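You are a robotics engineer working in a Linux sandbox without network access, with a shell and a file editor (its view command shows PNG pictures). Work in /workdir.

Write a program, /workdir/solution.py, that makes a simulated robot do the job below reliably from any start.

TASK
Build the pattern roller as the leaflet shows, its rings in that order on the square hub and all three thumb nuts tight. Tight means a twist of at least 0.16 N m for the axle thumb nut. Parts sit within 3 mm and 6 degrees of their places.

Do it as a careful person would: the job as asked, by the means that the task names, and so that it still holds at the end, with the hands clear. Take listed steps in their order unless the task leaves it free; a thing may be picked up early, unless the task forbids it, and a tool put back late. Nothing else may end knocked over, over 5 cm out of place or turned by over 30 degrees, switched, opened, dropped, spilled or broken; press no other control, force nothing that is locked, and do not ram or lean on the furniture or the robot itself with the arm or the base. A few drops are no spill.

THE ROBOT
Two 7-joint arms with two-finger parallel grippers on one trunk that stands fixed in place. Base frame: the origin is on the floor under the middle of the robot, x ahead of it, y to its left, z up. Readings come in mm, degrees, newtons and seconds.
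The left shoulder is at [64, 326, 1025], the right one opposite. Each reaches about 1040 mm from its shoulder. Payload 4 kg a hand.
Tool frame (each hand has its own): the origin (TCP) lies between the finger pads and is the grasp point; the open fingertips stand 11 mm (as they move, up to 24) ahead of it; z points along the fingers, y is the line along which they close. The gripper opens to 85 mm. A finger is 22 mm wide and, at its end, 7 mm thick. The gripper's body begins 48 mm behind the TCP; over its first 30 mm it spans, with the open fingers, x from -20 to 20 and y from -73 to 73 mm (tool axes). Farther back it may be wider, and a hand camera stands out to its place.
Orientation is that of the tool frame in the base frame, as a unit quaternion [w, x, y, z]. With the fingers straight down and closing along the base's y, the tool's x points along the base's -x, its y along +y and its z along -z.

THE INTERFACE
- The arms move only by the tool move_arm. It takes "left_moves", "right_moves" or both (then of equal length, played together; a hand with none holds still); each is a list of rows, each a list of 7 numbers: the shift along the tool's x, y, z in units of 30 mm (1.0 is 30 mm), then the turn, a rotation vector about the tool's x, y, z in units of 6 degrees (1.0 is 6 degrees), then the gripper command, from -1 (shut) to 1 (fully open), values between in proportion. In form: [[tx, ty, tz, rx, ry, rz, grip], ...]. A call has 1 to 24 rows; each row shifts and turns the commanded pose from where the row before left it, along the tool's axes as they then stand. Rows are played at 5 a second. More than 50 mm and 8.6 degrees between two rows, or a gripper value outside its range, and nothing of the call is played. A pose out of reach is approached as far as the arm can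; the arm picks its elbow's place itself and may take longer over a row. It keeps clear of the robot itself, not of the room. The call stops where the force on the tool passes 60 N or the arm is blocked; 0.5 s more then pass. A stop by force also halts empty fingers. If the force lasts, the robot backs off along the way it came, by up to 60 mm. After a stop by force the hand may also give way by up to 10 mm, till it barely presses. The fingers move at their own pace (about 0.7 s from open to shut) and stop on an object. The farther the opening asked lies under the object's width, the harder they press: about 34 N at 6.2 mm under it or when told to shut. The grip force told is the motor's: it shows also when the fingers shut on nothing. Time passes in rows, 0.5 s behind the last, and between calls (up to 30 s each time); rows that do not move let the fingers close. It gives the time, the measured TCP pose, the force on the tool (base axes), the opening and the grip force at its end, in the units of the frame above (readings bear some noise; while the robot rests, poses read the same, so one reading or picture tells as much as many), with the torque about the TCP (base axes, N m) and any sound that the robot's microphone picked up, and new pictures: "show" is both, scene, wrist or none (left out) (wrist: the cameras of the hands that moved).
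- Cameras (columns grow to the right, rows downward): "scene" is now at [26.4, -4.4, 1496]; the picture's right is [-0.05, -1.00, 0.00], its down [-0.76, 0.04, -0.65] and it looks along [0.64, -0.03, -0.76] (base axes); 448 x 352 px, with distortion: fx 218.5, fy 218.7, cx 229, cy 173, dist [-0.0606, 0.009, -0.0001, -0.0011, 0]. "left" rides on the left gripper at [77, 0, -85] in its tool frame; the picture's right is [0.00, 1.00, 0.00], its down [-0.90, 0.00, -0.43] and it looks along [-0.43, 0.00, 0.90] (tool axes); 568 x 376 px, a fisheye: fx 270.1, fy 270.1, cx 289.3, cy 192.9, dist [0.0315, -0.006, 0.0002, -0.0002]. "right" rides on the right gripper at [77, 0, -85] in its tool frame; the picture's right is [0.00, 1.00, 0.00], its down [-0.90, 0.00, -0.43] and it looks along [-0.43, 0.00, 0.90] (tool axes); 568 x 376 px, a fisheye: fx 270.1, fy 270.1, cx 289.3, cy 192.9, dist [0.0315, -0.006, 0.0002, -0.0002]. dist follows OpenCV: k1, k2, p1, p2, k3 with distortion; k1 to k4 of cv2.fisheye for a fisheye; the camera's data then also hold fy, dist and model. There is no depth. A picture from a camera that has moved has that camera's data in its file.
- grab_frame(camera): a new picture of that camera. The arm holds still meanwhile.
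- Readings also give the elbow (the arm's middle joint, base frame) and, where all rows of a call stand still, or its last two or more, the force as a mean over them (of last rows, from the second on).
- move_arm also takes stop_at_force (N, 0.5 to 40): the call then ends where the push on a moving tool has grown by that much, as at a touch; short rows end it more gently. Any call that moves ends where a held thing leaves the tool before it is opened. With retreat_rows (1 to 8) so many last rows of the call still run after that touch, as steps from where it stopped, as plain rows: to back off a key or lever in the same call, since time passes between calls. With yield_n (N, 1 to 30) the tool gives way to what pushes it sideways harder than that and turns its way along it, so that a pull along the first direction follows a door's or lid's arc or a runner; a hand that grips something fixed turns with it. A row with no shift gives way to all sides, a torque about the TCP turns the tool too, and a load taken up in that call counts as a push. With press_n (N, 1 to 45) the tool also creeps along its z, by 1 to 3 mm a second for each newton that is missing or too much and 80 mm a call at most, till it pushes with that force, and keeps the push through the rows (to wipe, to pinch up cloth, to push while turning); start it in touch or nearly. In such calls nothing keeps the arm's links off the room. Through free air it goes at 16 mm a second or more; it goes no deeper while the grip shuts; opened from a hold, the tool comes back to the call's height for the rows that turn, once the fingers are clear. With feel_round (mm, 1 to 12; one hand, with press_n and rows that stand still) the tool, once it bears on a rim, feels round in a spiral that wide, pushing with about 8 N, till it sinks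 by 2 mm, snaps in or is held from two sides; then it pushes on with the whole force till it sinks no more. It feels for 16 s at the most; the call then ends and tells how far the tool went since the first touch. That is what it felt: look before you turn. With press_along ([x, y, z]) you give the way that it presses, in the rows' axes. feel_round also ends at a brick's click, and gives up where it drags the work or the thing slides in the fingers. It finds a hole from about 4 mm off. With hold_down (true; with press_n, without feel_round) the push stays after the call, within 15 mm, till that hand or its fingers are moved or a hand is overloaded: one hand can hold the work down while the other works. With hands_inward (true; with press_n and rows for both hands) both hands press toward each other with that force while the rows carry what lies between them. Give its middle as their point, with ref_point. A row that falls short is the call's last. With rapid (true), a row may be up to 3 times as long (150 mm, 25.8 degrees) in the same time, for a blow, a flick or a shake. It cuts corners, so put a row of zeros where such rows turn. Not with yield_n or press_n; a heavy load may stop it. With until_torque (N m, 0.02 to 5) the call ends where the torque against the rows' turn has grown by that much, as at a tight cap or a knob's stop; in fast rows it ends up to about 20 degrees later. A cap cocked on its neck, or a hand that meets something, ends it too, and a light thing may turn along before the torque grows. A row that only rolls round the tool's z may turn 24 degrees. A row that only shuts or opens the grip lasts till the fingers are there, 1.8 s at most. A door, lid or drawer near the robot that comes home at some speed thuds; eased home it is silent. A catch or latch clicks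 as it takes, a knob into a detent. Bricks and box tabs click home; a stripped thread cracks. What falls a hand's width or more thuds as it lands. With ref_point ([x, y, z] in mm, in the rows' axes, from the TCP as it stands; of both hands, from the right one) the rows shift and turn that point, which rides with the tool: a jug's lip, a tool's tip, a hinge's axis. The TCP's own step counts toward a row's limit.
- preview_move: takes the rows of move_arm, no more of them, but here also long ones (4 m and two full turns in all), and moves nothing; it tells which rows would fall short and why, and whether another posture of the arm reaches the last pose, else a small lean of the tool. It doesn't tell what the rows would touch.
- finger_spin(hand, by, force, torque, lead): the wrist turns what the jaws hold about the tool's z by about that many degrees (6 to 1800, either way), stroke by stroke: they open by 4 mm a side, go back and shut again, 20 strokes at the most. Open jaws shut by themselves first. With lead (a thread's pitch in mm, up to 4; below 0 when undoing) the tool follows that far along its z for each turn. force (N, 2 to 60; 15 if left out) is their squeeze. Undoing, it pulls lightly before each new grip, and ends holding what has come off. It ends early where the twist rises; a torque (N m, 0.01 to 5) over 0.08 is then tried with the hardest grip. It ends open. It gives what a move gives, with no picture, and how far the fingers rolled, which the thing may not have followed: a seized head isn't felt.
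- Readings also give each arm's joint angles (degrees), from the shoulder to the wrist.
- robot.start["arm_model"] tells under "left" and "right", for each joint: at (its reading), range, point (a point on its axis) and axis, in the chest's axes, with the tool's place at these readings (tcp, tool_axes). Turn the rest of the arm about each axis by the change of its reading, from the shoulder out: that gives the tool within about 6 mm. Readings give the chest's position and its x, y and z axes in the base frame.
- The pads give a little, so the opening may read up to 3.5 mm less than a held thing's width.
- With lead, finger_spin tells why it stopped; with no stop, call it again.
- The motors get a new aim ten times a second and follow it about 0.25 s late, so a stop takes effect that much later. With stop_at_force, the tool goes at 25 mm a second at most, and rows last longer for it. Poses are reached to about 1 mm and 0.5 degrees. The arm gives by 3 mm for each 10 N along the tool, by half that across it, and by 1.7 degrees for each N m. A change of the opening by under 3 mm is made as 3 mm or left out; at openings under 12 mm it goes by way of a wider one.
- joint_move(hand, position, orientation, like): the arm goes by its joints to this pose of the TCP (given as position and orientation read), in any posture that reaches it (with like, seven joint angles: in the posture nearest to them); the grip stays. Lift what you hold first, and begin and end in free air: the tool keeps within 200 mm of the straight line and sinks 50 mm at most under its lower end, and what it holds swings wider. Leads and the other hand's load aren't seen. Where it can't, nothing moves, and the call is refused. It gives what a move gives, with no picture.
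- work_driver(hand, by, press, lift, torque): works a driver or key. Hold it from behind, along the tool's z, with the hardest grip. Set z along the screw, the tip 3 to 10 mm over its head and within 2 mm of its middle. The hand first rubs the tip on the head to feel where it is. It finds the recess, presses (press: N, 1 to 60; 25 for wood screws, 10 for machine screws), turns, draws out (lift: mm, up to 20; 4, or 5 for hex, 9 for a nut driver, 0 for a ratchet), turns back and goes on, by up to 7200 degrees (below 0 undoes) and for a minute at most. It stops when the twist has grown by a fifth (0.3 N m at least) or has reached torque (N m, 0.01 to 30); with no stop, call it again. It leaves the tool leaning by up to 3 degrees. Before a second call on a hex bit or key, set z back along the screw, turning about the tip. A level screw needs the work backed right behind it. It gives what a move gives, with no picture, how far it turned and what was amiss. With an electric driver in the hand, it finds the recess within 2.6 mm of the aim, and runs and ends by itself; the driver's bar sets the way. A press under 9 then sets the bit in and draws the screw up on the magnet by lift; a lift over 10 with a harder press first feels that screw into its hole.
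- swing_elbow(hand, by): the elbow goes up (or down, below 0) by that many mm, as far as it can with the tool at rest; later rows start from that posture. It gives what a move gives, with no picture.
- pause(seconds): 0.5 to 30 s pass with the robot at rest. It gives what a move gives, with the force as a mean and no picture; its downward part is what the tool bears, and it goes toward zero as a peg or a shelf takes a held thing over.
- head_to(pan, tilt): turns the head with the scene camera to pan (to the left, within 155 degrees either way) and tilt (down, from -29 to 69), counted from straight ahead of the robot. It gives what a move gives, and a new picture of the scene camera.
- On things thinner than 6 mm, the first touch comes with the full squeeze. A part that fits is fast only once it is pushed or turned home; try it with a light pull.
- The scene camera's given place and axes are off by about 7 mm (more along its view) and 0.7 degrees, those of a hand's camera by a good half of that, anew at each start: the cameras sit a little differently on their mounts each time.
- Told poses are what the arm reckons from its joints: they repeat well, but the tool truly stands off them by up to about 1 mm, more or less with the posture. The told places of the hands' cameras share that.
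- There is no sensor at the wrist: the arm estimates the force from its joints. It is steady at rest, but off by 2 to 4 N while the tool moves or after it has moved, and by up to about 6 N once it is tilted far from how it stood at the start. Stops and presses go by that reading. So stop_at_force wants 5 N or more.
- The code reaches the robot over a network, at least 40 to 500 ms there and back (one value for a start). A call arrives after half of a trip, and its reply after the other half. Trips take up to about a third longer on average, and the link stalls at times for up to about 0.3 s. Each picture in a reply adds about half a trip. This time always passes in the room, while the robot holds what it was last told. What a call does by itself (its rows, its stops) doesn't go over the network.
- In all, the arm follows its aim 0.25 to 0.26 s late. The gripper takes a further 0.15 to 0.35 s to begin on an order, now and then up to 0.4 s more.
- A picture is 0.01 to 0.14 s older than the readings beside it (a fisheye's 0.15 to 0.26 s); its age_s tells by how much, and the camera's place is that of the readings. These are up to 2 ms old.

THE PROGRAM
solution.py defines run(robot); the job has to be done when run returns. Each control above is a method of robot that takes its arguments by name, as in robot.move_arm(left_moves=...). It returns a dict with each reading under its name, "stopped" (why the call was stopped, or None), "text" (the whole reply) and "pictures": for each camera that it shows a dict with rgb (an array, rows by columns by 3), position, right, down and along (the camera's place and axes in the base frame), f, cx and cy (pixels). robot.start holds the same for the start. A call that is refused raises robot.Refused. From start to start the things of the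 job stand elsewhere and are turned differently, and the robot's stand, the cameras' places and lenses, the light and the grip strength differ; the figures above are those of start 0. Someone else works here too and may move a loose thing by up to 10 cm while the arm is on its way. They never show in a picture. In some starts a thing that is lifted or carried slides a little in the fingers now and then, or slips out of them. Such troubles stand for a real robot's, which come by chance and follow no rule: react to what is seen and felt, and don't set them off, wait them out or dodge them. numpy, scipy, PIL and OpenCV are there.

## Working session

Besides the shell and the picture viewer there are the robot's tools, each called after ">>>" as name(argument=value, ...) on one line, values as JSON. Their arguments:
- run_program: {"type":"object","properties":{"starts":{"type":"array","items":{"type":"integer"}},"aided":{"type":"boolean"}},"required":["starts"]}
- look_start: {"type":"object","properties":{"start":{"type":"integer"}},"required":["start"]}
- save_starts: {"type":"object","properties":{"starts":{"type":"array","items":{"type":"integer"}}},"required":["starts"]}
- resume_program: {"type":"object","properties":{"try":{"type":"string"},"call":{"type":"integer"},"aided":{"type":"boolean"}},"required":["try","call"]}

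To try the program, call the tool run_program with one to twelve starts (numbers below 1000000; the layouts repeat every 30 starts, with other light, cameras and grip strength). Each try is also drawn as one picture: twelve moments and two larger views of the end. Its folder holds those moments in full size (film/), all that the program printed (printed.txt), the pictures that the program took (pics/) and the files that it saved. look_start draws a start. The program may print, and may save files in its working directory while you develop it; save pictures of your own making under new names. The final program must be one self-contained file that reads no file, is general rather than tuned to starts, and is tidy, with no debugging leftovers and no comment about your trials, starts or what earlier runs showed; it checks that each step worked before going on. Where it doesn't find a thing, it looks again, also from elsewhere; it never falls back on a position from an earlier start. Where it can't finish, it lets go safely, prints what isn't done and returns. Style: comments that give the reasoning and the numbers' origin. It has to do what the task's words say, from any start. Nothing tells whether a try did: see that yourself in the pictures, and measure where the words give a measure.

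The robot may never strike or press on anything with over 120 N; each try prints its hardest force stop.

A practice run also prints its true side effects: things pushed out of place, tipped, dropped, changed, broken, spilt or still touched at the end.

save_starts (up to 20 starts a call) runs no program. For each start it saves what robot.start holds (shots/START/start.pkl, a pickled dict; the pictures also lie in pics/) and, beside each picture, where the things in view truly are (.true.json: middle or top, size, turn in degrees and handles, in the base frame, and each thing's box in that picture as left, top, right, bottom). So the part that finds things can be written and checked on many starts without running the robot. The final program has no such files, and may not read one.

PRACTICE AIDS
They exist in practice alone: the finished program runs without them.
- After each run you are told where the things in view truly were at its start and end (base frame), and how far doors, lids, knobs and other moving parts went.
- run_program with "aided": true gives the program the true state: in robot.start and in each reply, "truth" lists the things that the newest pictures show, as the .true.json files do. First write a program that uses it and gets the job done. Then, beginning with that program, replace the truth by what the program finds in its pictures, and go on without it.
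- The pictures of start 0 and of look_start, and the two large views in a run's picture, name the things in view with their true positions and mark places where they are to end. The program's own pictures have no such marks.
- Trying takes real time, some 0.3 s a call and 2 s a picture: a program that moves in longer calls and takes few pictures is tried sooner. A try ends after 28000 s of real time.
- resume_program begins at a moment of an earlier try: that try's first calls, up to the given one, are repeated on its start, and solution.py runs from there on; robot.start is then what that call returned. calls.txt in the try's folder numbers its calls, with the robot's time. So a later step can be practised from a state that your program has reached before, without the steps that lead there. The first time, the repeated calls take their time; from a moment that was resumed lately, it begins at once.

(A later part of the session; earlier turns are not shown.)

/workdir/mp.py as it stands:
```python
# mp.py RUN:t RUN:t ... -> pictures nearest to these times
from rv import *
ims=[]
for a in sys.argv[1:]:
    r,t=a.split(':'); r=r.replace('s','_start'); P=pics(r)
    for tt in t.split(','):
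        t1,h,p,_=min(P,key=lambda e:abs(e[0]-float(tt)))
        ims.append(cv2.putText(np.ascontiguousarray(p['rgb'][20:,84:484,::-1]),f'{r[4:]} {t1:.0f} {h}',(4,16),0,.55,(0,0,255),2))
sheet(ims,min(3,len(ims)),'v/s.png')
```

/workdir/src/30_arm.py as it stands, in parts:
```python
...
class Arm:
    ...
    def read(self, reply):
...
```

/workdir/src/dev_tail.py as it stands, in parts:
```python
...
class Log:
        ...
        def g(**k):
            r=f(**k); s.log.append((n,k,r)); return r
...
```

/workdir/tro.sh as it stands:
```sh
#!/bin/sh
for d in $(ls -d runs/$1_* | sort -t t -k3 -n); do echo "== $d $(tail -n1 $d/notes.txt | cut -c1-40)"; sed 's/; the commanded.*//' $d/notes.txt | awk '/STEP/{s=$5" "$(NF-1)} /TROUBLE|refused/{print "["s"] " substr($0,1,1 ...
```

>>> run_program(starts=[65,41,45,47,48,51,52,53,58,49,39,59])

```text
start 65: the program ran to its end; ended at 639 s after 305 calls; force stops 0; side effects: none; picture: runs/027_start65/film.png
truly, at the start (base frame, mm): pattern roller frame middle [706.0, -108.0, 803.0], turned 100.0 degrees; square hub middle [567.0, 70.0, 755.0], turned -170.0 degrees; leaf ring middle [533.0, 368.0, 760.0], turned 19.0 degrees; ring spacer middle [816.0, 268.0, 749.0], turned -10.0 degrees; flower ring middle [687.0, 241.0, 762.0], turned 139.0 degrees; ring spacer middle [670.0, 125.0, 749.0], turned 8.0 degrees; leaf ring middle [670.0, 345.0, 760.0], turned 100.0 degrees; flanged bush middle [550.0, 255.0, 758.0], turned -22.0 degrees; foam feed sleeve middle [757.0, 353.0, 790.0], turned -90.0 degrees; flanged bush middle [567.0, 180.0, 760.0], turned -90.0 degrees; tie sleeve middle [709.0, -352.0, 765.0], turned 93.0 degrees; tie sleeve middle [510.0, -373.0, 757.0], turned -32.0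 degrees; roller handle middle [795.0, -442.0, 762.0], turned -106.0 degrees; top plate middle [754.0, -260.0, 759.0], turned -88.0 degrees; axle thumb nut middle [607.0, -235.0, 755.0], turned -118.0 degrees; axle thumb nut middle [641.0, -434.0, 755.0], turned -152.0 degrees
truly, at the end (base frame, mm): pattern roller frame middle [638.0, 25.0, 803.0], turned -31.0 degrees; square hub middle [630.0, 68.0, 795.0], turned -121.0 degrees; leaf ring middle [630.0, 68.0, 829.0], turned -31.0 degrees; flower ring middle [631.0, 68.0, 795.0], turned 149.0 degrees; leaf ring middle [630.0, 68.0, 761.0], turned 59.0 degrees; foam feed sleeve middle [679.0, 38.0, 795.0], turned -105.0 degrees; flanged bush middle [680.0, 38.0, 834.0], turned -81.0 degrees; tie sleeve middle [621.0, -3.0, 762.0], turned 138.0 degrees; tie sleeve middle [621.0, -3.0, 828.0], turned -35.0 degrees; roller handle middle [594.0, -48.0, 794.0], turned -31.0 degrees; top plate middle [638.0, 25.0, 848.0], turned -32.0 degrees; axle thumb nut middle [630.0, 68.0, 866.0], turned -90.0 degrees; axle thumb nut middle [621.0, -3.0, 866.0], turned -36.0 degrees; axle thumb nut middle [679.0, 38.0, 866.0], turned 52.0 degrees; parts board middle [662.0, 265.0, 752.0], turned -90.0 degrees; parts board middle [685.0, -322.0, 750.0], turned -88.0 degrees
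The roller is built and its three nuts are tight.

start 41: the program ran to its end; ended at 778 s after 364 calls; force stops 0; side effects: none; picture: runs/027_start41/film.png
truly, at the start (base frame, mm): pattern roller frame middle [711.0, 68.0, 803.0], turned 162.0 degrees; square hub middle [742.0, 383.0, 798.0], turned -59.0 degrees; leaf ring middle [556.0, 463.0, 760.0], turned 38.0 degrees; ring spacer middle [662.0, 365.0, 752.0], turned -90.0 degrees; flower ring middle [808.0, 260.0, 761.0], turned 123.0 degrees; ring spacer middle [680.0, 290.0, 752.0], turned 135.0 degrees; leaf ring middle [657.0, 453.0, 760.0], turned -90.0 degrees; flanged bush middle [513.0, 328.0, 755.0], turned -176.0 degrees; foam feed sleeve middle [757.0, 453.0, 790.0], turned -90.0 degrees; flanged bush middle [567.0, 280.0, 760.0], turned -90.0 degrees; tie sleeve middle [610.0, -165.0, 765.0], turned 85.0 degrees; tie sleeve middle [772.0, -75.0, 757.0], turned 152.0 degrees; roller handle middle [795.0, -285.0, 762.0], turned -125.0 degrees; top plate middle [748.0, -169.0, 759.0], turned -92.0 degrees; axle thumb nut middle [645.0, -248.0, 755.0], turned 145.0 degrees; axle thumb nut middle [605.0, -362.0, 752.0], turned 154.0 degrees
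truly, at the end (base frame, mm): pattern roller frame middle [622.0, 57.0, 803.0], turned -28.0 degrees; square hub middle [612.0, 100.0, 795.0], turned -119.0 degrees; leaf ring middle [611.0, 100.0, 829.0], turned -29.0 degrees; flower ring middle [612.0, 100.0, 795.0], turned 61.0 degrees; leaf ring middle [612.0, 100.0, 761.0], turned -119.0 degrees; foam feed sleeve middle [663.0, 72.0, 795.0], turned -115.0 degrees; flanged bush middle [663.0, 72.0, 834.0], turned -70.0 degrees; tie sleeve middle [606.0, 29.0, 828.0], turned 117.0 degrees; tie sleeve middle [606.0, 29.0, 762.0], turned -173.0 degrees; roller handle middle [582.0, -17.0, 794.0], turned -28.0 degrees; top plate middle [622.0, 57.0, 848.0], turned -28.0 degrees; axle thumb nut middle [612.0, 100.0, 866.0], turned -179.0 degrees; axle thumb nut middle [607.0, 29.0, 866.0], turned -107.0 degrees; axle thumb nut middle [663.0, 72.0, 866.0], turned -51.0 degrees; parts board middle [662.0, 365.0, 752.0], turned -90.0 degrees; parts board middle [675.0, -227.0, 750.0], turned -92.0 degrees
The roller is built and its three nuts are tight.

start 45: the program ran to its end; ended at 627 s after 291 calls; force stops 0; side effects: none; picture: runs/027_start45/film.png
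truly, at the start (base frame, mm): pattern roller frame middle [734.0, -84.0, 803.0], turned -80.0 degrees; square hub middle [762.0, 220.0, 798.0], turned -90.0 degrees; leaf ring middle [567.0, 292.0, 760.0], turned -79.0 degrees; ring spacer middle [652.0, 216.0, 752.0], turned 125.0 degrees; flower ring middle [807.0, 126.0, 761.0], turned -178.0 degrees; ring spacer middle [627.0, 109.0, 752.0], turned -10.0 degrees; leaf ring middle [662.0, 321.0, 760.0], turned -102.0 degrees; flanged bush middle [523.0, 182.0, 758.0], turned -123.0 degrees; foam feed sleeve middle [801.0, 285.0, 790.0], turned -165.0 degrees; flanged bush middle [567.0, 130.0, 760.0], turned -90.0 degrees; tie sleeve middle [655.0, -226.0, 757.0], turned -157.0 degrees; tie sleeve middle [501.0, -442.0, 752.0], turned -78.0 degrees; roller handle middle [760.0, -485.0, 763.0], turned -86.0 degrees; top plate middle [740.0, -318.0, 759.0], turned -87.0 degrees; axle thumb nut middle [611.0, -307.0, 755.0], turned -180.0 degrees; axle thumb nut middle [564.0, -344.0, 755.0], turned -84.0 degrees
truly, at the end (base frame, mm): pattern roller frame middle [602.0, -43.0, 803.0], turned -30.0 degrees; square hub middle [594.0, 0.0, 795.0], turned -121.0 degrees; leaf ring middle [594.0, -1.0, 829.0], turned -120.0 degrees; flower ring middle [593.0, 0.0, 795.0], turned 150.0 degrees; leaf ring middle [593.0, 0.0, 761.0], turned -121.0 degrees; foam feed sleeve middle [644.0, -30.0, 795.0], turned 175.0 degrees; flanged bush middle [644.0, -30.0, 834.0], turned -85.0 degrees; tie sleeve middle [586.0, -71.0, 762.0], turned -121.0 degrees; tie sleeve middle [585.0, -71.0, 828.0], turned -84.0 degrees; roller handle middle [559.0, -116.0, 794.0], turned -30.0 degrees; top plate middle [603.0, -43.0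, 848.0], turned -30.0 degrees; axle thumb nut middle [586.0, -71.0, 866.0], turned 166.0 degrees; axle thumb nut middle [644.0, -29.0, 866.0], turned -54.0 degrees; axle thumb nut middle [594.0, 0.0, 866.0], turned 115.0 degrees; parts board middle [671.0, -381.0, 750.0], turned -87.0 degrees; parts board middle [662.0, 215.0, 752.0], turned -90.0 degrees
The roller is built and its three nuts are tight.

start 47: the program ran to its end; ended at 978 s after 476 calls; force stops 0; side effects: none; picture: runs/027_start47/film.png
truly, at the start (base frame, mm): pattern roller frame middle [687.0, -88.0, 803.0], turned 108.0 degrees; square hub middle [754.0, 255.0, 798.0], turned 160.0 degrees; leaf ring middle [611.0, 313.0, 760.0], turned -3.0 degrees; ring spacer middle [684.0, 246.0, 752.0], turned -91.0 degrees; flower ring middle [807.0, 141.0, 762.0], turned 176.0 degrees; ring spacer middle [701.0, 129.0, 752.0], turned -137.0 degrees; leaf ring middle [698.0, 358.0, 760.0], turned -76.0 degrees; flanged bush middle [791.0, 355.0, 758.0], turned 117.0 degrees; foam feed sleeve middle [905.0, 215.0, 782.0], turned 47.0 degrees; flanged bush middle [588.0, 162.0, 760.0], turned -91.0 degrees; tie sleeve middle [681.0, -345.0, 765.0], turned 33.0 degrees; tie sleeve middle [657.0, -440.0, 765.0], turned -19.0 degrees; roller handle middle [808.0, -354.0, 763.0], turned 66.0 degrees; top plate middle [749.0, -255.0, 759.0], turned -91.0 degrees; axle thumb nut middle [581.0, -357.0, 755.0], turned 12.0 degrees; axle thumb nut middle [529.0, -338.0, 751.0], turned 115.0 degrees
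truly, at the end (base frame, mm): pattern roller frame middle [627.0, 1.0, 803.0], turned -29.0 degrees; square hub middle [617.0, 44.0, 795.0], turned 150.0 degrees; leaf ring middle [618.0, 44.0, 829.0], turned -30.0 degrees; flower ring middle [618.0, 44.0, 795.0], turned 150.0 degrees; leaf ring middle [617.0, 44.0, 761.0], turned -119.0 degrees; foam feed sleeve middle [668.0, 15.0, 795.0], turned 69.0 degrees; flanged bush middle [668.0, 15.0, 834.0], turned -76.0 degrees; tie sleeve middle [611.0, -28.0, 762.0], turned 81.0 degrees; tie sleeve middle [611.0, -28.0, 828.0], turned 24.0 degrees; roller handle middle [586.0, -73.0, 794.0], turned -29.0 degrees; top plate middle [627.0, 1.0, 848.0], turned -30.0 degrees; axle thumb nut middle [668.0, 15.0, 866.0], turned 43.0 degrees; axle thumb nut middle [611.0, -27.0, 866.0], turned 92.0 degrees; axle thumb nut middle [618.0, 44.0, 866.0], turned 62.0 degrees; parts board middle [676.0, -313.0, 750.0], turned -91.0 degrees; parts board middle [685.0, 246.0, 752.0], turned -91.0 degrees
The roller is built and its three nuts are tight.

start 48: the program ran to its end; ended at 759 s after 325 calls; force stops 0; side effects: none; picture: runs/027_start48/film.png
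truly, at the start (base frame, mm): pattern roller frame middle [635.0, 17.0, 803.0], turned 82.0 degrees; square hub middle [729.0, 355.0, 798.0], turned 165.0 degrees; leaf ring middle [530.0, 421.0, 760.0], turned -119.0 degrees; ring spacer middle [648.0, 366.0, 752.0], turned -86.0 degrees; flower ring middle [771.0, 250.0, 762.0], turned -56.0 degrees; ring spacer middle [647.0, 295.0, 752.0], turned 138.0 degrees; leaf ring middle [637.0, 454.0, 760.0], turned -86.0 degrees; flanged bush middle [572.0, 318.0, 758.0], turned -171.0 degrees; foam feed sleeve middle [802.0, 478.0, 787.0], turned 24.0 degrees; flanged bush middle [559.0, 275.0, 760.0], turned -86.0 degrees; tie sleeve middle [611.0, -163.0, 765.0], turned 156.0 degrees; tie sleeve middle [556.0, -167.0, 765.0], turned -74.0 degrees; roller handle middle [792.0, -276.0, 763.0], turned 73.0 degrees; top plate middle [766.0, -167.0, 759.0], turned -91.0 degrees; axle thumb nut middle [610.0, -319.0, 755.0], turned -117.0 degrees; axle thumb nut middle [730.0, -91.0, 752.0], turned -82.0 degrees
truly, at the end (base frame, mm): pattern roller frame middle [630.0, 70.0, 803.0], turned -29.0 degrees; square hub middle [620.0, 113.0, 795.0], turned 151.0 degrees; leaf ring middle [620.0, 113.0, 829.0], turned -119.0 degrees; flower ring middle [620.0, 113.0, 795.0], turned -119.0 degrees; leaf ring middle [621.0, 112.0, 761.0], turned -119.0 degrees; foam feed sleeve middle [672.0, 84.0, 795.0], turned -20.0 degrees; flanged bush middle [672.0, 84.0, 834.0], turned -105.0 degrees; tie sleeve middle [615.0, 42.0, 762.0], turned -165.0 degrees; tie sleeve middle [614.0, 42.0, 828.0], turned -77.0 degrees; roller handle middle [589.0, -4.0, 794.0], turned -29.0 degrees; top plate middle [631.0, 70.0, 848.0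], turned -29.0 degrees; axle thumb nut middle [621.0, 113.0, 866.0], turned -58.0 degrees; axle thumb nut middle [615.0, 42.0, 866.0], turned -154.0 degrees; axle thumb nut middle [672.0, 84.0, 866.0], turned -74.0 degrees; parts board middle [648.0, 366.0, 752.0], turned -86.0 degrees; parts board middle [693.0, -226.0, 750.0], turned -91.0 degrees
The roller is built and its three nuts are tight.

start 51: the program ran to its end; ended at 705 s after 342 calls; force stops 0; side effects: none; picture: runs/027_start51/film.png
truly, at the start (base frame, mm): pattern roller frame middle [608.0, -52.0, 803.0], turned -150.0 degrees; square hub middle [756.0, 250.0, 798.0], turned -97.0 degrees; leaf ring middle [519.0, 393.0, 758.0], turned -10.0 degrees; ring spacer middle [646.0, 222.0, 752.0], turned -173.0 degrees; flower ring middle [788.0, 136.0, 761.0], turned -152.0 degrees; ring spacer middle [636.0, 132.0, 752.0], turned -28.0 degrees; leaf ring middle [722.0, 359.0, 760.0], turned 103.0 degrees; flanged bush middle [545.0, 302.0, 758.0], turned 89.0 degrees; foam feed sleeve middle [803.0, 329.0, 790.0], turned -13.0 degrees; flanged bush middle [551.0, 184.0, 760.0], turned -97.0 degrees; tie sleeve middle [590.0, -227.0, 765.0], turned -173.0 degrees; tie sleeve middle [588.0, -446.0, 765.0], turned -1.0 degrees; roller handle middle [759.0, -382.0, 763.0], turned 100.0 degrees; top plate middle [751.0, -249.0, 759.0], turned -83.0 degrees; axle thumb nut middle [541.0, -250.0, 755.0], turned -52.0 degrees; axle thumb nut middle [671.0, -442.0, 755.0], turned -164.0 degrees
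truly, at the end (base frame, mm): pattern roller frame middle [611.0, -22.0, 803.0], turned -31.0 degrees; square hub middle [603.0, 21.0, 795.0], turned -121.0 degrees; leaf ring middle [602.0, 21.0, 829.0], turned -31.0 degrees; flower ring middle [603.0, 21.0, 795.0], turned 149.0 degrees; leaf ring middle [603.0, 21.0, 761.0], turned 59.0 degrees; foam feed sleeve middle [653.0, -10.0, 795.0], turned -35.0 degrees; flanged bush middle [653.0, -10.0, 834.0], turned -83.0 degrees; tie sleeve middle [593.0, -50.0, 828.0], turned -160.0 degrees; tie sleeve middle [594.0, -50.0, 762.0], turned 22.0 degrees; roller handle middle [567.0, -95.0, 794.0], turned -31.0 degrees; top plate middle [611.0, -22.0, 848.0], turned -32.0 degrees; axle thumb nut middle [594.0, -50.0, 866.0], turned -112.0 degrees; axle thumb nut middle [603.0, 21.0, 866.0], turned -138.0 degrees; axle thumb nut middle [652.0, -10.0, 866.0], turned -21.0 degrees; parts board middle [656.0, 257.0, 752.0], turned -97.0 degrees; parts board middle [688.0, -318.0, 750.0], turned -83.0 degrees
The roller is built and its three nuts are tight.

start 52: the program ran to its end; ended at 709 s after 323 calls; force stops 0; side effects: none; picture: runs/027_start52/film.png
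truly, at the start (base frame, mm): pattern roller frame middle [674.0, -63.0, 803.0], turned 52.0 degrees; square hub middle [793.0, 277.0, 798.0], turned 120.0 degrees; leaf ring middle [548.0, 369.0, 760.0], turned 1.0 degrees; ring spacer middle [584.0, 264.0, 752.0], turned -145.0 degrees; flower ring middle [752.0, 158.0, 762.0], turned 21.0 degrees; ring spacer middle [657.0, 146.0, 750.0], turned -119.0 degrees; leaf ring middle [651.0, 387.0, 760.0], turned -94.0 degrees; flanged bush middle [647.0, 225.0, 758.0], turned 94.0 degrees; foam feed sleeve middle [796.0, 353.0, 790.0], turned 20.0 degrees; flanged bush middle [568.0, 201.0, 760.0], turned -92.0 degrees; tie sleeve middle [689.0, -361.0, 765.0], turned 65.0 degrees; tie sleeve middle [686.0, -416.0, 765.0], turned 1.0 degrees; roller handle middle [809.0, -387.0, 761.0], turned -24.0 degrees; top plate middle [729.0, -245.0, 759.0], turned -89.0 degrees; axle thumb nut middle [612.0, -375.0, 755.0], turned 21.0 degrees; axle thumb nut middle [520.0, -241.0, 755.0], turned 25.0 degrees
truly, at the end (base frame, mm): pattern roller frame middle [612.0, -2.0, 803.0], turned -29.0 degrees; square hub middle [603.0, 41.0, 795.0], turned 61.0 degrees; leaf ring middle [602.0, 41.0, 829.0], turned -29.0 degrees; flower ring middle [602.0, 41.0, 795.0], turned -29.0 degrees; leaf ring middle [603.0, 41.0, 761.0], turned -119.0 degrees; foam feed sleeve middle [653.0, 13.0, 795.0], turned -10.0 degrees; flanged bush middle [653.0, 12.0, 834.0], turned -97.0 degrees; tie sleeve middle [595.0, -30.0, 762.0], turned 112.0 degrees; tie sleeve middle [596.0, -31.0, 828.0], turned 51.0 degrees; roller handle middle [571.0, -76.0, 794.0], turned -29.0 degrees; top plate middle [612.0, -1.0, 848.0], turned -29.0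 degrees; axle thumb nut middle [653.0, 13.0, 866.0], turned 54.0 degrees; axle thumb nut middle [602.0, 41.0, 866.0], turned -9.0 degrees; axle thumb nut middle [596.0, -30.0, 866.0], turned 35.0 degrees; parts board middle [659.0, -307.0, 750.0], turned -89.0 degrees; parts board middle [666.0, 282.0, 752.0], turned -92.0 degrees
The roller is built and its three nuts are tight.

start 53: the program ran to its end; ended at 774 s after 324 calls; force stops 0; side effects: none; picture: runs/027_start53/film.png
truly, at the start (base frame, mm): pattern roller frame middle [677.0, -65.0, 803.0], turned -46.0 degrees; square hub middle [790.0, 297.0, 798.0], turned -52.0 degrees; leaf ring middle [527.0, 357.0, 760.0], turned 134.0 degrees; ring spacer middle [698.0, 249.0, 752.0], turned 111.0 degrees; flower ring middle [809.0, 194.0, 761.0], turned 53.0 degrees; ring spacer middle [633.0, 151.0, 752.0], turned -31.0 degrees; leaf ring middle [649.0, 358.0, 760.0], turned 41.0 degrees; flanged bush middle [547.0, 283.0, 758.0], turned -92.0 degrees; foam feed sleeve middle [815.0, 413.0, 786.0], turned 66.0 degrees; flanged bush middle [567.0, 180.0, 760.0], turned -90.0 degrees; tie sleeve middle [674.0, -222.0, 765.0], turned 88.0 degrees; tie sleeve middle [544.0, -426.0, 765.0], turned 30.0 degrees; roller handle middle [573.0, -204.0, 763.0], turned -72.0 degrees; top plate middle [748.0, -250.0, 759.0], turned -94.0 degrees; axle thumb nut middle [611.0, -453.0, 747.0], turned -38.0 degrees; axle thumb nut middle [723.0, -416.0, 755.0], turned 20.0 degrees
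truly, at the end (base frame, mm): pattern roller frame middle [608.0, 12.0, 803.0], turned -32.0 degrees; square hub middle [601.0, 55.0, 795.0], turned -122.0 degrees; leaf ring middle [601.0, 55.0, 829.0], turned 148.0 degrees; flower ring middle [601.0, 55.0, 795.0], turned 58.0 degrees; leaf ring middle [601.0, 55.0, 761.0], turned -33.0 degrees; foam feed sleeve middle [651.0, 24.0, 795.0], turned 16.0 degrees; flanged bush middle [651.0, 23.0, 834.0], turned -116.0 degrees; tie sleeve middle [591.0, -15.0, 762.0], turned 140.0 degrees; tie sleeve middle [591.0, -16.0, 828.0], turned 66.0 degrees; roller handle middle [563.0, -60.0, 794.0], turned -32.0 degrees; top plate middle [609.0, 12.0, 848.0], turned -32.0 degrees; axle thumb nut middle [601.0, 55.0, 866.0], turned 83.0 degrees; axle thumb nut middle [650.0, 24.0, 866.0], turned 121.0 degrees; axle thumb nut middle [591.0, -16.0, 866.0], turned -97.0 degrees; parts board middle [673.0, -305.0, 750.0], turned -94.0 degrees; parts board middle [662.0, 265.0, 752.0], turned -90.0 degrees
The roller is built and its three nuts are tight.

start 58: the program ran to its end; ended at 891 s after 394 calls; force stops 0; side effects: none; picture: runs/027_start58/film.png
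truly, at the start (base frame, mm): pattern roller frame middle [732.0, -64.0, 803.0], turned 67.0 degrees; square hub middle [577.0, 251.0, 798.0], turned 131.0 degrees; leaf ring middle [513.0, 361.0, 758.0], turned -33.0 degrees; ring spacer middle [506.0, 213.0, 749.0], turned -22.0 degrees; flower ring middle [763.0, 235.0, 762.0], turned -51.0 degrees; ring spacer middle [593.0, 344.0, 752.0], turned 177.0 degrees; leaf ring middle [657.0, 353.0, 760.0], turned -90.0 degrees; flanged bush middle [682.0, 262.0, 758.0], turned -52.0 degrees; foam feed sleeve middle [815.0, 364.0, 788.0], turned 38.0 degrees; flanged bush middle [567.0, 180.0, 760.0], turned -90.0 degrees; tie sleeve middle [614.0, -398.0, 765.0], turned -83.0 degrees; tie sleeve middle [584.0, -186.0, 765.0], turned 124.0 degrees; roller handle middle [805.0, -421.0, 762.0], turned -65.0 degrees; top plate middle [736.0, -260.0, 759.0], turned -93.0 degrees; axle thumb nut middle [527.0, -248.0, 755.0], turned 65.0 degrees; axle thumb nut middle [669.0, -342.0, 755.0], turned -174.0 degrees
truly, at the end (base frame, mm): pattern roller frame middle [620.0, 35.0, 803.0], turned -31.0 degrees; square hub middle [613.0, 77.0, 795.0], turned 149.0 degrees; leaf ring middle [613.0, 77.0, 829.0], turned -121.0 degrees; flower ring middle [613.0, 77.0, 795.0], turned -31.0 degrees; leaf ring middle [613.0, 78.0, 761.0], turned -121.0 degrees; foam feed sleeve middle [662.0, 47.0, 795.0], turned 15.0 degrees; flanged bush middle [662.0, 47.0, 834.0], turned -121.0 degrees; tie sleeve middle [604.0, 7.0, 762.0], turned -60.0 degrees; tie sleeve middle [603.0, 7.0, 828.0], turned 138.0 degrees; roller handle middle [577.0, -38.0, 794.0], turned -31.0 degrees; top plate middle [621.0, 35.0, 848.0], turned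 -31.0 degrees; axle thumb nut middle [604.0, 7.0, 866.0], turned 15.0 degrees; axle thumb nut middle [662.0, 47.0, 866.0], turned -138.0 degrees; axle thumb nut middle [612.0, 77.0, 866.0], turned -110.0 degrees; parts board middle [661.0, -316.0, 750.0], turned -93.0 degrees; parts board middle [662.0, 265.0, 752.0], turned -90.0 degrees
The roller is built and its three nuts are tight.

start 49: the program ran to its end; ended at 809 s after 381 calls; force stops 0; side effects: none; picture: runs/027_start49/film.png
truly, at the start (base frame, mm): pattern roller frame middle [695.0, -65.0, 803.0], turned -176.0 degrees; square hub middle [933.0, 192.0, 754.0], turned -9.0 degrees; leaf ring middle [566.0, 270.0, 759.0], turned -2.0 degrees; ring spacer middle [648.0, 206.0, 752.0], turned 47.0 degrees; flower ring middle [737.0, 206.0, 762.0], turned 106.0 degrees; ring spacer middle [738.0, 94.0, 752.0], turned 88.0 degrees; leaf ring middle [707.0, 303.0, 760.0], turned -90.0 degrees; flanged bush middle [574.0, 178.0, 758.0], turned 20.0 degrees; foam feed sleeve middle [850.0, 319.0, 790.0], turned 4.0 degrees; flanged bush middle [617.0, 130.0, 760.0], turned -90.0 degrees; tie sleeve middle [827.0, -191.0, 752.0], turned -25.0 degrees; tie sleeve middle [654.0, -372.0, 765.0], turned 10.0 degrees; roller handle middle [739.0, -478.0, 763.0], turned 78.0 degrees; top plate middle [772.0, -299.0, 759.0], turned -87.0 degrees; axle thumb nut middle [735.0, -385.0, 755.0], turned 47.0 degrees; axle thumb nut middle [715.0, -223.0, 751.0], turned -166.0 degrees
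truly, at the end (base frame, mm): pattern roller frame middle [619.0, -24.0, 803.0], turned -30.0 degrees; square hub middle [611.0, 19.0, 795.0], turned 149.0 degrees; leaf ring middle [611.0, 19.0, 829.0], turned 59.0 degrees; flower ring middle [611.0, 19.0, 795.0], turned 59.0 degrees; leaf ring middle [611.0, 19.0, 761.0], turned -121.0 degrees; foam feed sleeve middle [661.0, -10.0, 795.0], turned -15.0 degrees; flanged bush middle [661.0, -10.0, 834.0], turned -90.0 degrees; tie sleeve middle [602.0, -52.0, 828.0], turned -138.0 degrees; tie sleeve middle [603.0, -52.0, 762.0], turned 17.0 degrees; roller handle middle [576.0, -97.0, 794.0], turned -30.0 degrees; top plate middle [619.0, -23.0, 848.0], turned -30.0 degrees; axle thumb nut middle [610.0, 19.0, 866.0], turned 74.0 degrees; axle thumb nut middle [603.0, -52.0, 866.0], turned 152.0 degrees; axle thumb nut middle [661.0, -10.0, 866.0], turned -87.0 degrees; parts board middle [703.0, -362.0, 750.0], turned -87.0 degrees; parts board middle [712.0, 215.0, 752.0], turned -90.0 degrees
The roller is built and its three nuts are tight.

start 39: the program ran to its end; ended at 974 s after 393 calls; force stops 0; side effects: none; picture: runs/027_start39/film.png
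truly, at the start (base frame, mm): pattern roller frame middle [644.0, -38.0, 803.0], turned -147.0 degrees; square hub middle [762.0, 246.0, 798.0], turned -114.0 degrees; leaf ring middle [557.0, 342.0, 760.0], turned -87.0 degrees; ring spacer middle [636.0, 278.0, 752.0], turned 179.0 degrees; flower ring middle [759.0, 153.0, 762.0], turned 174.0 degrees; ring spacer middle [649.0, 132.0, 752.0], turned -61.0 degrees; leaf ring middle [660.0, 365.0, 760.0], turned 54.0 degrees; flanged bush middle [573.0, 229.0, 758.0], turned 128.0 degrees; foam feed sleeve middle [749.0, 351.0, 790.0], turned -87.0 degrees; flanged bush middle [567.0, 169.0, 760.0], turned -87.0 degrees; tie sleeve middle [552.0, -147.0, 752.0], turned 6.0 degrees; tie sleeve middle [488.0, -234.0, 752.0], turned -83.0 degrees; roller handle middle [736.0, -430.0, 763.0], turned 52.0 degrees; top plate middle [733.0, -255.0, 759.0], turned -90.0 degrees; axle thumb nut middle [560.0, -379.0, 755.0], turned 23.0 degrees; axle thumb nut middle [549.0, -456.0, 749.0], turned -164.0 degrees
truly, at the end (base frame, mm): pattern roller frame middle [602.0, 42.0, 803.0], turned -30.0 degrees; square hub middle [594.0, 84.0, 795.0], turned -120.0 degrees; leaf ring middle [593.0, 84.0, 829.0], turned -120.0 degrees; flower ring middle [593.0, 84.0, 795.0], turned 150.0 degrees; leaf ring middle [594.0, 84.0, 761.0], turned -30.0 degrees; foam feed sleeve middle [643.0, 55.0, 795.0], turned -97.0 degrees; flanged bush middle [644.0, 55.0, 834.0], turned -117.0 degrees; tie sleeve middle [586.0, 14.0, 828.0], turned 164.0 degrees; tie sleeve middle [586.0, 13.0, 762.0], turned -59.0 degrees; roller handle middle [560.0, -32.0, 794.0], turned -30.0 degrees; top plate middle [602.0, 41.0, 848.0], turned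 -29.0 degrees; axle thumb nut middle [644.0, 55.0, 866.0], turned 50.0 degrees; axle thumb nut middle [586.0, 13.0, 866.0], turned -135.0 degrees; axle thumb nut middle [593.0, 84.0, 866.0], turned 115.0 degrees; parts board middle [662.0, -315.0, 750.0], turned -90.0 degrees; parts board middle [659.0, 258.0, 752.0], turned -88.0 degrees
The roller is built and its three nuts are tight.

start 59: the program ran to its end; ended at 859 s after 345 calls; force stops 0; side effects: none; picture: runs/027_start59/film.png
truly, at the start (base frame, mm): pattern roller frame middle [674.0, 98.0, 803.0], turned -65.0 degrees; square hub middle [740.0, 387.0, 798.0], turned 15.0 degrees; leaf ring middle [512.0, 423.0, 758.0], turned -7.0 degrees; ring spacer middle [618.0, 347.0, 752.0], turned 91.0 degrees; flower ring middle [757.0, 277.0, 762.0], turned -90.0 degrees; ring spacer middle [686.0, 296.0, 752.0], turned 117.0 degrees; leaf ring middle [648.0, 429.0, 760.0], turned -35.0 degrees; flanged bush middle [510.0, 222.0, 750.0], turned -26.0 degrees; foam feed sleeve middle [822.0, 408.0, 787.0], turned -5.0 degrees; flanged bush middle [567.0, 280.0, 760.0], turned -90.0 degrees; tie sleeve middle [761.0, -231.0, 765.0], turned 105.0 degrees; tie sleeve middle [516.0, -47.0, 752.0], turned 6.0 degrees; roller handle middle [752.0, -310.0, 763.0], turned 80.0 degrees; top plate middle [733.0, -155.0, 759.0], turned -90.0 degrees; axle thumb nut middle [647.0, -78.0, 751.0], turned -7.0 degrees; axle thumb nut middle [511.0, -132.0, 750.0], turned 93.0 degrees
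truly, at the end (base frame, mm): pattern roller frame middle [652.0, 77.0, 803.0], turned -30.0 degrees; square hub middle [642.0, 120.0, 795.0], turned -30.0 degrees; leaf ring middle [642.0, 120.0, 829.0], turned -120.0 degrees; flower ring middle [642.0, 120.0, 795.0], turned -120.0 degrees; leaf ring middle [643.0, 119.0, 761.0], turned -30.0 degrees; foam feed sleeve middle [693.0, 91.0, 795.0], turned -61.0 degrees; flanged bush middle [693.0, 90.0, 834.0], turned -86.0 degrees; tie sleeve middle [636.0, 50.0, 762.0], turned 137.0 degrees; tie sleeve middle [636.0, 49.0, 828.0], turned 21.0 degrees; roller handle middle [610.0, 3.0, 794.0], turned -30.0 degrees; top plate middle [652.0, 77.0, 848.0], turned -30.0 degrees; axle thumb nut middle [636.0, 49.0, 866.0], turned -130.0 degrees; axle thumb nut middle [643.0, 120.0, 866.0], turned 111.0 degrees; axle thumb nut middle [693.0, 91.0, 866.0], turned -25.0 degrees; parts board middle [662.0, 364.0, 752.0], turned -90.0 degrees; parts board middle [662.0, -215.0, 750.0], turned -90.0 degrees
The roller is built and its three nuts are tight.
```

```bash
cd /workdir; ./tro.sh 027 | grep -v '^==.*built' ; ./tro.sh 027 | head -60
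```

```text
[spacer 69] 350 TROUBLE the spacer isn't seen at its seat
[spacer 69] 390 TROUBLE there is no room to grip the spacer
[spacer 69] 466 TROUBLE there is no room to grip the spacer
[spacer 69] 532 TROUBLE there is no room to grip the spacer
[bush 5] refused 1 [ -28.6   15.4  -34.7  116.5 -153.   -22.5  155. ]
[bush 5] refused 0.5 [ -28.6   15.4  -34.7  116.5 -153.   -22.5  155. ]
[bush 5] refused 1 [ -28.6   15.4  -34.7  116.5 -153.   -22.5  155. ]
[bush 5] refused 0.5 [ -42.6   20.2  -54.   116.4 -135.1  -27.2  138.6]
[bush 5] refused 1 [ -42.6   20.2  -54.   116.4 -135.1  -27.2  138.6]
[bush 5] refused 1 [ -42.6   20.2  -54.   116.4 -135.1  -27.2  138.6]
[bush 5] refused 0.5 [ -42.6   20.2  -54.   116.4 -135.1  -27.2  138.6]
[bush 5] refused 1 [ -42.6   20.2  -54.   116.4 -135.1  -27.2  138.6]
[bush 5] refused 0.25 [ -42.6   20.2  -54.   116.4 -135.1  -27.2  138.6]
[bush 5] refused 0.5 [ -42.6   20.2  -54.   116.4 -135.1  -27.2  138.6]
[bush 5] refused 1 [ -42.6   20.2  -54.   116.4 -135.1  -27.2  138.6]
[bush 5] 189 TROUBLE the left arm finds no way
[handle 40] 670 TROUBLE the handle doesn't go down its post
[sleeve 5] 126 TROUBLE the sleeve is no longer where it was
[bush 5] 173 TROUBLE the bush is no longer where it was
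[spacer 69] 419 TROUBLE the fingers didn't get round the spacer
== runs/027_start39 The roller is built and its three nuts a
[spacer 69] 350 TROUBLE the spacer isn't seen at its seat
[spacer 69] 390 TROUBLE there is no room to grip the spacer
[spacer 69] 466 TROUBLE there is no room to grip the spacer
[spacer 69] 532 TROUBLE there is no room to grip the spacer
== runs/027_start41 The roller is built and its three nuts a
[bush 5] refused 1 [ -28.6   15.4  -34.7  116.5 -153.   -22.5  155. ]
[bush 5] refused 0.5 [ -28.6   15.4  -34.7  116.5 -153.   -22.5  155. ]
[bush 5] refused 1 [ -28.6   15.4  -34.7  116.5 -153.   -22.5  155. ]
[bush 5] refused 0.5 [ -42.6   20.2  -54.   116.4 -135.1  -27.2  138.6]
[bush 5] refused 1 [ -42.6   20.2  -54.   116.4 -135.1  -27.2  138.6]
[bush 5] refused 1 [ -42.6   20.2  -54.   116.4 -135.1  -27.2  138.6]
[bush 5] refused 0.5 [ -42.6   20.2  -54.   116.4 -135.1  -27.2  138.6]
[bush 5] refused 1 [ -42.6   20.2  -54.   116.4 -135.1  -27.2  138.6]
[bush 5] refused 0.25 [ -42.6   20.2  -54.   116.4 -135.1  -27.2  138.6]
[bush 5] refused 0.5 [ -42.6   20.2  -54.   116.4 -135.1  -27.2  138.6]
[bush 5] refused 1 [ -42.6   20.2  -54.   116.4 -135.1  -27.2  138.6]
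[bush 5] 189 TROUBLE the left arm finds no way
== runs/027_start45 The roller is built and its three nuts a
== runs/027_start47 The roller is built and its three nuts a
[handle 40] 670 TROUBLE the handle doesn't go down its post
== runs/027_start48 The roller is built and its three nuts a
== runs/027_start49 The roller is built and its three nuts a
[sleeve 5] 126 TROUBLE the sleeve is no longer where it was
== runs/027_start51 The roller is built and its three nuts a
== runs/027_start52 The roller is built and its three nuts a
== runs/027_start53 The roller is built and its three nuts a
== runs/027_start58 The roller is built and its three nuts a
[bush 5] 173 TROUBLE the bush is no longer where it was
[spacer 69] 419 TROUBLE the fingers didn't get round the spacer
== runs/027_start59 The roller is built and its three nuts a
== runs/027_start65 The roller is built and its three nuts a
```

```bash
cd /workdir && f() { sed 's/; the commanded.*//' runs/027_start$1/notes.txt | awk -v a=$2 -v b=$3 '$1>=a && $1<=b' | cut -c1-150; }; echo 39; f 39 322 620; echo 41; f 41 120 280;  echo 58; f 58 400 500
```

```text
39
323   frame s0.80 n1 [ 0.1 -0.6 -0.2] 60.8
323   confirm 0.83 0.78 dz 1.4 yaw 0.0
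323 STEP fit the spacer on the ring axle at 69 mm
323  plan spacer left cost 2.8 at [649. 132. 752.] tilt 0 pick az-60/l55 put az-29/l55
327   look spacer s0.82 moved 1.3 0.7
330   look spacer s0.85 moved 0.7 0.1
334   grip True gap 43.9 43.4N F[ 3.2 -2.4 -0.2] 
338   hand s0.81 [ 0.3  0.6 -1.8] [0.1 2.1 0.4]
338   frame s0.74 n1 [ 0.3 -0.1 -0. ] 61.1
346   lower h68.7/69 off[0. 0.] F[ 1.2 -0.5  1.8] 
350   frame s0.75 n1 [0.3 0.6 0.1] 61.2
350   confirm 0.69 0.70 dz -5.6 yaw 0.0
350 TROUBLE the spacer isn't seen at its seat
390 stock 0.65 foa76 lea83 sle71 pla78 han73 nut88 nut81 nut74 spa74 bus67
390 TROUBLE there is no room to grip the spacer
466 stock 0.68 foa79 lea87 sle74 pla80 han75 nut87 nut85 nut80 bus70 spa78
466 TROUBLE there is no room to grip the spacer
532 stock 0.65 foa76 lea87 sle73 pla79 han74 nut88 nut80 nut75 bus73 spa70
532 TROUBLE there is no room to grip the spacer
599 stock 0.68 lea82 pla80 han73 nut89 nut81 nut76 bus76 foa65 sle64 spa80
599 STEP fit the leaf on the ring axle at 77 mm
599  plan leaf left cost 0.3 at [558. 342. 760.] tilt 0 pick az31/l24 put az-1/l24
41
126   look frame s0.86 moved 2.1 0.1
128   look frame s0.84 moved 1.4 0.0
131   grip True gap 12.1 40.3N F[-1.1  0.4 -0.6] 
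136   hand s0.83 [-0.2  0.3 -1.2] [ 0.4 -0.  -0. ]
138   down [-0.4  0.4 -0.8] F[-1.2 -1.3 -6.6] 
140 STEP fit the sleeve on the tie post at 5 mm
140  plan sleeve left cost 0.2 at [771. -77. 758.] tilt 0 pick az-47/l45 put az-15/l45
143   look sleeve s0.94 moved 3.0 0.0
146   look sleeve s0.89 moved 1.1 0.0
149   grip True gap 24.4 39.8N F[ 0.6 -2.5 -0.9] 
154   hand s0.85 [-0.2  0.5 -0.6] [-0.   0.4 -0. ]
154   frame s0.55 n9 [ 1.5 -0.6 -0.5] 60.3
163   lower h4.9/5 off[0. 0.] F[ 2.2 -1.   2.7] 
168   frame s0.77 n1 [-0.2 -0.4 -0.7] 60.2
168   confirm 0.95 0.49 dz -0.7 yaw 0.0
168 STEP fit the bush on the foam axle at 5 mm
168  plan bush left cost 3.4 at [513. 328. 755.] tilt 24 pick az76/l42s23 put az-115/l35
174   look bush s0.86 moved 0.5 1.8
177   look bush s0.86 moved 1.4 1.3
181   grip True gap 16.5 39.5N F[ 1.8  1.1 -1.8] 
189 TROUBLE the left arm finds no way
198   down [ 0.  -0.2 -0.3] F[ 2.4  0.5 -0.8] 
257 stock 0.74 foa80 lea86 lea86 flo93 sle70 pla82 han70 nut81 nut74 nut70 spa84 spa88 bus83 hub88 bus80
257  plan bush left cost 3.0 at [514. 327. 756.] tilt 26 pick az58/l59s22 put az-108/l45
280   look bush s0.83 moved 0.3 0.9
58
402   lower h40.7/41 off[0. 0.] F[-0.7 -2.7  2.4] 
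406   frame s0.79 n1 [0.4 0.5 0.1] 59.7
406   confirm 0.82 0.74 dz 1.3 yaw -0.0
406 STEP fit the spacer on the ring axle at 69 mm
406  plan spacer left cost 3.0 at [507. 212. 749.] tilt 12 pick az-91/l24s-12 put az-10/l24
411   look spacer s0.84 moved 1.6 3.9
413   look spacer s0.64 moved 1.6 9.4
417   grip True gap 0.0 25.2N F[-0.6 -1.3  2.2] 
419 TROUBLE the fingers didn't get round the spacer
465 stock 0.75 lea79 sle82 pla80 han73 nut91 nut88 nut84 foa66 spa86 bus71
465  plan spacer left cost 2.6 at [492. 211. 744.] tilt 0 pick az3/l24 put az-1/l24
500   look spacer s0.80 moved 1.1 1.9
```

```bash
cd /workdir && f() { sed 's/; the commanded.*//' runs/027_start$1/notes.txt | awk -v a=$2 -v b=$3 '$1>=a && $1<=b' | cut -c1-120; }; echo 47; f 47 490 790 | awk 'NR<22 || !/lower/ || NR%5==0'; rm -f v/s.png; python3 mp.py 027s39:337,340,350,375
```

```text
47
491   frame s0.78 n1 [ 0.2 -0.7 -0.7] 60.5
491   confirm 0.85 0.86 dz 1.4 yaw 0.0
491 STEP fit the handle on the tie post at 40 mm
491  plan handle right cost 2.4 at [ 809. -355.  763.] tilt 0 pick az-24/l24 put az-45/l24
500   look handle s0.65 moved 2.3 0.2
503   look handle s0.60 moved 1.4 0.2
507   grip True gap 26.0 37.2N F[ 1.1 -0.2  0.6] 
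513   hand s0.50 [-0.2  0.8  0.7] [ 0.1 -1.2  0.7]
517   down [-0.2 -0.2  0.6] F[-0.1 -0.5  5.8] 
519  plan handle left cost 1.2 at [ 580. -105.  755.] tilt 0 pick az-45/l15 put az-120/l15
527   look handle s0.67 moved 2.2 0.1
530   look handle s0.63 moved 0.4 0.0
535   grip True gap 28.8 36.4N F[-1.3  0.4 -0.6] 
541   hand s0.51 [ 1.   0.8 -0. ] [ 0.   0.8 -0.3]
541   frame s0.86 n1 [3.8 2.5 0.1] 63.7
549   lower h89.4/40 off[0. 0.] F[-1.6  0.1 -0.4] stopped in row 1
549   hand s0.38 [-1.7  0.2  2.1] [  0.  -13.2   0. ]
556   lower h95.2/40 off[0.9 0. ] F[-1.3  1.6 -1.2] stopped in row 7
556   hand s0.38 [2.5 0.1 1.6] [-0.  -5.7  1. ]
564   lower h85.7/40 off[0.5 0.8] F[-2.3  1.5 -0.5] stopped in row 7
564   hand s0.49 [-0.   0.3  0.5] [-0.  -0.   0.2]
577   lower h94.2/40 off[-0.4  0.8] F[-2.   3.1 -0.8] stopped in row 1
588   lower h90.5/40 off[1.4 2.3] F[-2.5  2.9 -0.8] stopped in row 1
601   lower h89.2/40 off[-1.1 -0.1] F[-2.2  3.2  1.3] stopped in row 1
613   hand s0.36 [ 0.6 -0.1  1.9] [ 0.  -7.9  0.1]
613   frame s0.77 n1 [ 0.2 -5.3  0.1] 59.3
620   hand s0.46 [-0.9 -0.  -0.2] [ 0.  -1.3  0. ]
631   lower h95.4/40 off[0.5 0.8] F[-1.7  0.8 -0.3] stopped in row 1
643   lower h91.8/40 off[1.8 0. ] F[-4.5  2.   1.1] stopped in row 1
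655   lower h91.5/40 off[-1.6  0.9] F[-3.1  2.5 -0.3] stopped in row 1
668   lower h92.0/40 off[ 0.9 -1.6] F[-4.2  1.  -0.3] stopped in row 1
670 TROUBLE the handle doesn't go down its post
678   down [0.8 0.2 4.4] F[-1.3  0.5  2.1] stopped in row 6 (left hand): the force on the tool changed by as much as was
723 stock 0.62 sle79 pla73 nut83 nut73 nut72 han63
723  plan handle right cost 1.2 at [ 585. -107.  755.] tilt 0 pick az134/l35 put az61/l35
749   look handle s0.60 moved 0.6 0.1
752   look handle s0.62 moved 2.6 0.3
756   grip True gap 26.0 35.9N F[-1.1 -1.2 -0.4] 
762   hand s0.54 [-0.4  0.7 -1. ] [ 0.2 -0.1  0.5]
762   frame s0.71 n1 [0.  0.1 0.7] 60.7
775   frame s0.73 n1 [0.5 0.  0.2] 61.0
775   confirm 0.65 0.70 dz 0.4 yaw 0.6
775 STEP fit the sleeve on the tie post at 70 mm
775  plan sleeve right cost 0.0 at [ 657. -441.  766.] tilt 0 pick az-9/l35 put az46/l35
780   look sleeve s0.72 moved 0.3 0.0
782   look sleeve s0.77 moved 1.8 0.0
786   grip True gap 23.9 36.6N F[ 1.2 -0.8 -0.7] 
```

View /workdir/v/s.png

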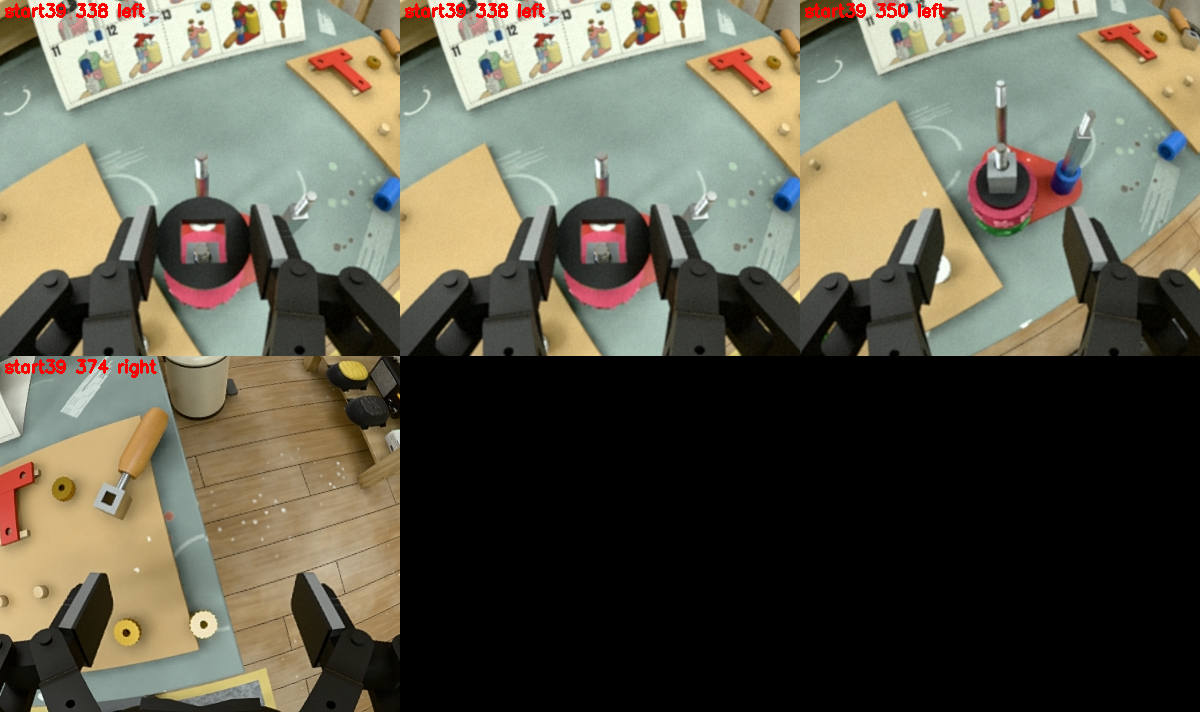

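```bash
cd /workdir && rm -f v/s.png; python3 mp.py 027s58:411,413 027s47:541,549,564,613; python3 rv.py 027_start58 412 420 q | cut -c1-200; python3 mp.py 027s58:411,413 027s47:541,549,564,613; python3 - <<'EOF'
import glob,re
for f in sorted(glob.glob('runs/02[1567]_*/notes.txt')):
    L=open(f).read().split('\n')
    for i,l in enumerate(L):
        if 'plan handle' in l or ('plan spacer' in l and 'tilt 0 ' not in l):
            k=i+1
            while k<len(L) and not any(w in L[k] for w in ('plan','STEP','TROUB')): k+=1
            B=L[i+1:k]; g=[m.split()[4] for m in B if 'grip' in m]
            if 'handle' in l and not (g and float(g[0])>27.5 and any('lower' in m for m in B)): continue
            print(f[5:-10],l.split()[2],l[l.index('cost'):],g,[m[m.index('s0'):] for m in B if 'look' in m] if 'spacer' in l else '',[re.search(r'hand (.*)',m)[1] for m in B if ' hand s' in m][:1],sum('lower' in m for m in B),'T' if k<len(L) and 'TROUB' in L[k] else '')
EOF
```

```text
021_start14 spacer cost 2.0 at [611. 252. 755.] tilt 9 pick az-10/l24s9 put az-22/l24 [] ['s0.91 moved 4.1 1.5'] [] 0 
021_start14 spacer cost 1.8 at [610. 252. 756.] tilt 10 pick az-18/l38s10 put az-30/l35 [] ['s0.87 moved 3.6 2.3', 's0.84 moved 4.8 1.3'] [] 0 
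021_start14 spacer cost 1.9 at [610. 252. 756.] tilt 11 pick az-18/l40s9 put az-31/l35 [] ['s0.85 moved 4.1 3.0'] [] 0 
021_start14 spacer cost 1.7 at [610. 252. 756.] tilt 10 pick az-19/l40s9 put az-29/l35 [] ['s0.84 moved 3.9 2.1', 's0.88 moved 5.3 3.9'] [] 0 TTraceback (most recent call last):
  File "<stdin>", line 9, in <module>
ValueError: could not convert string to float: 'gap'
```

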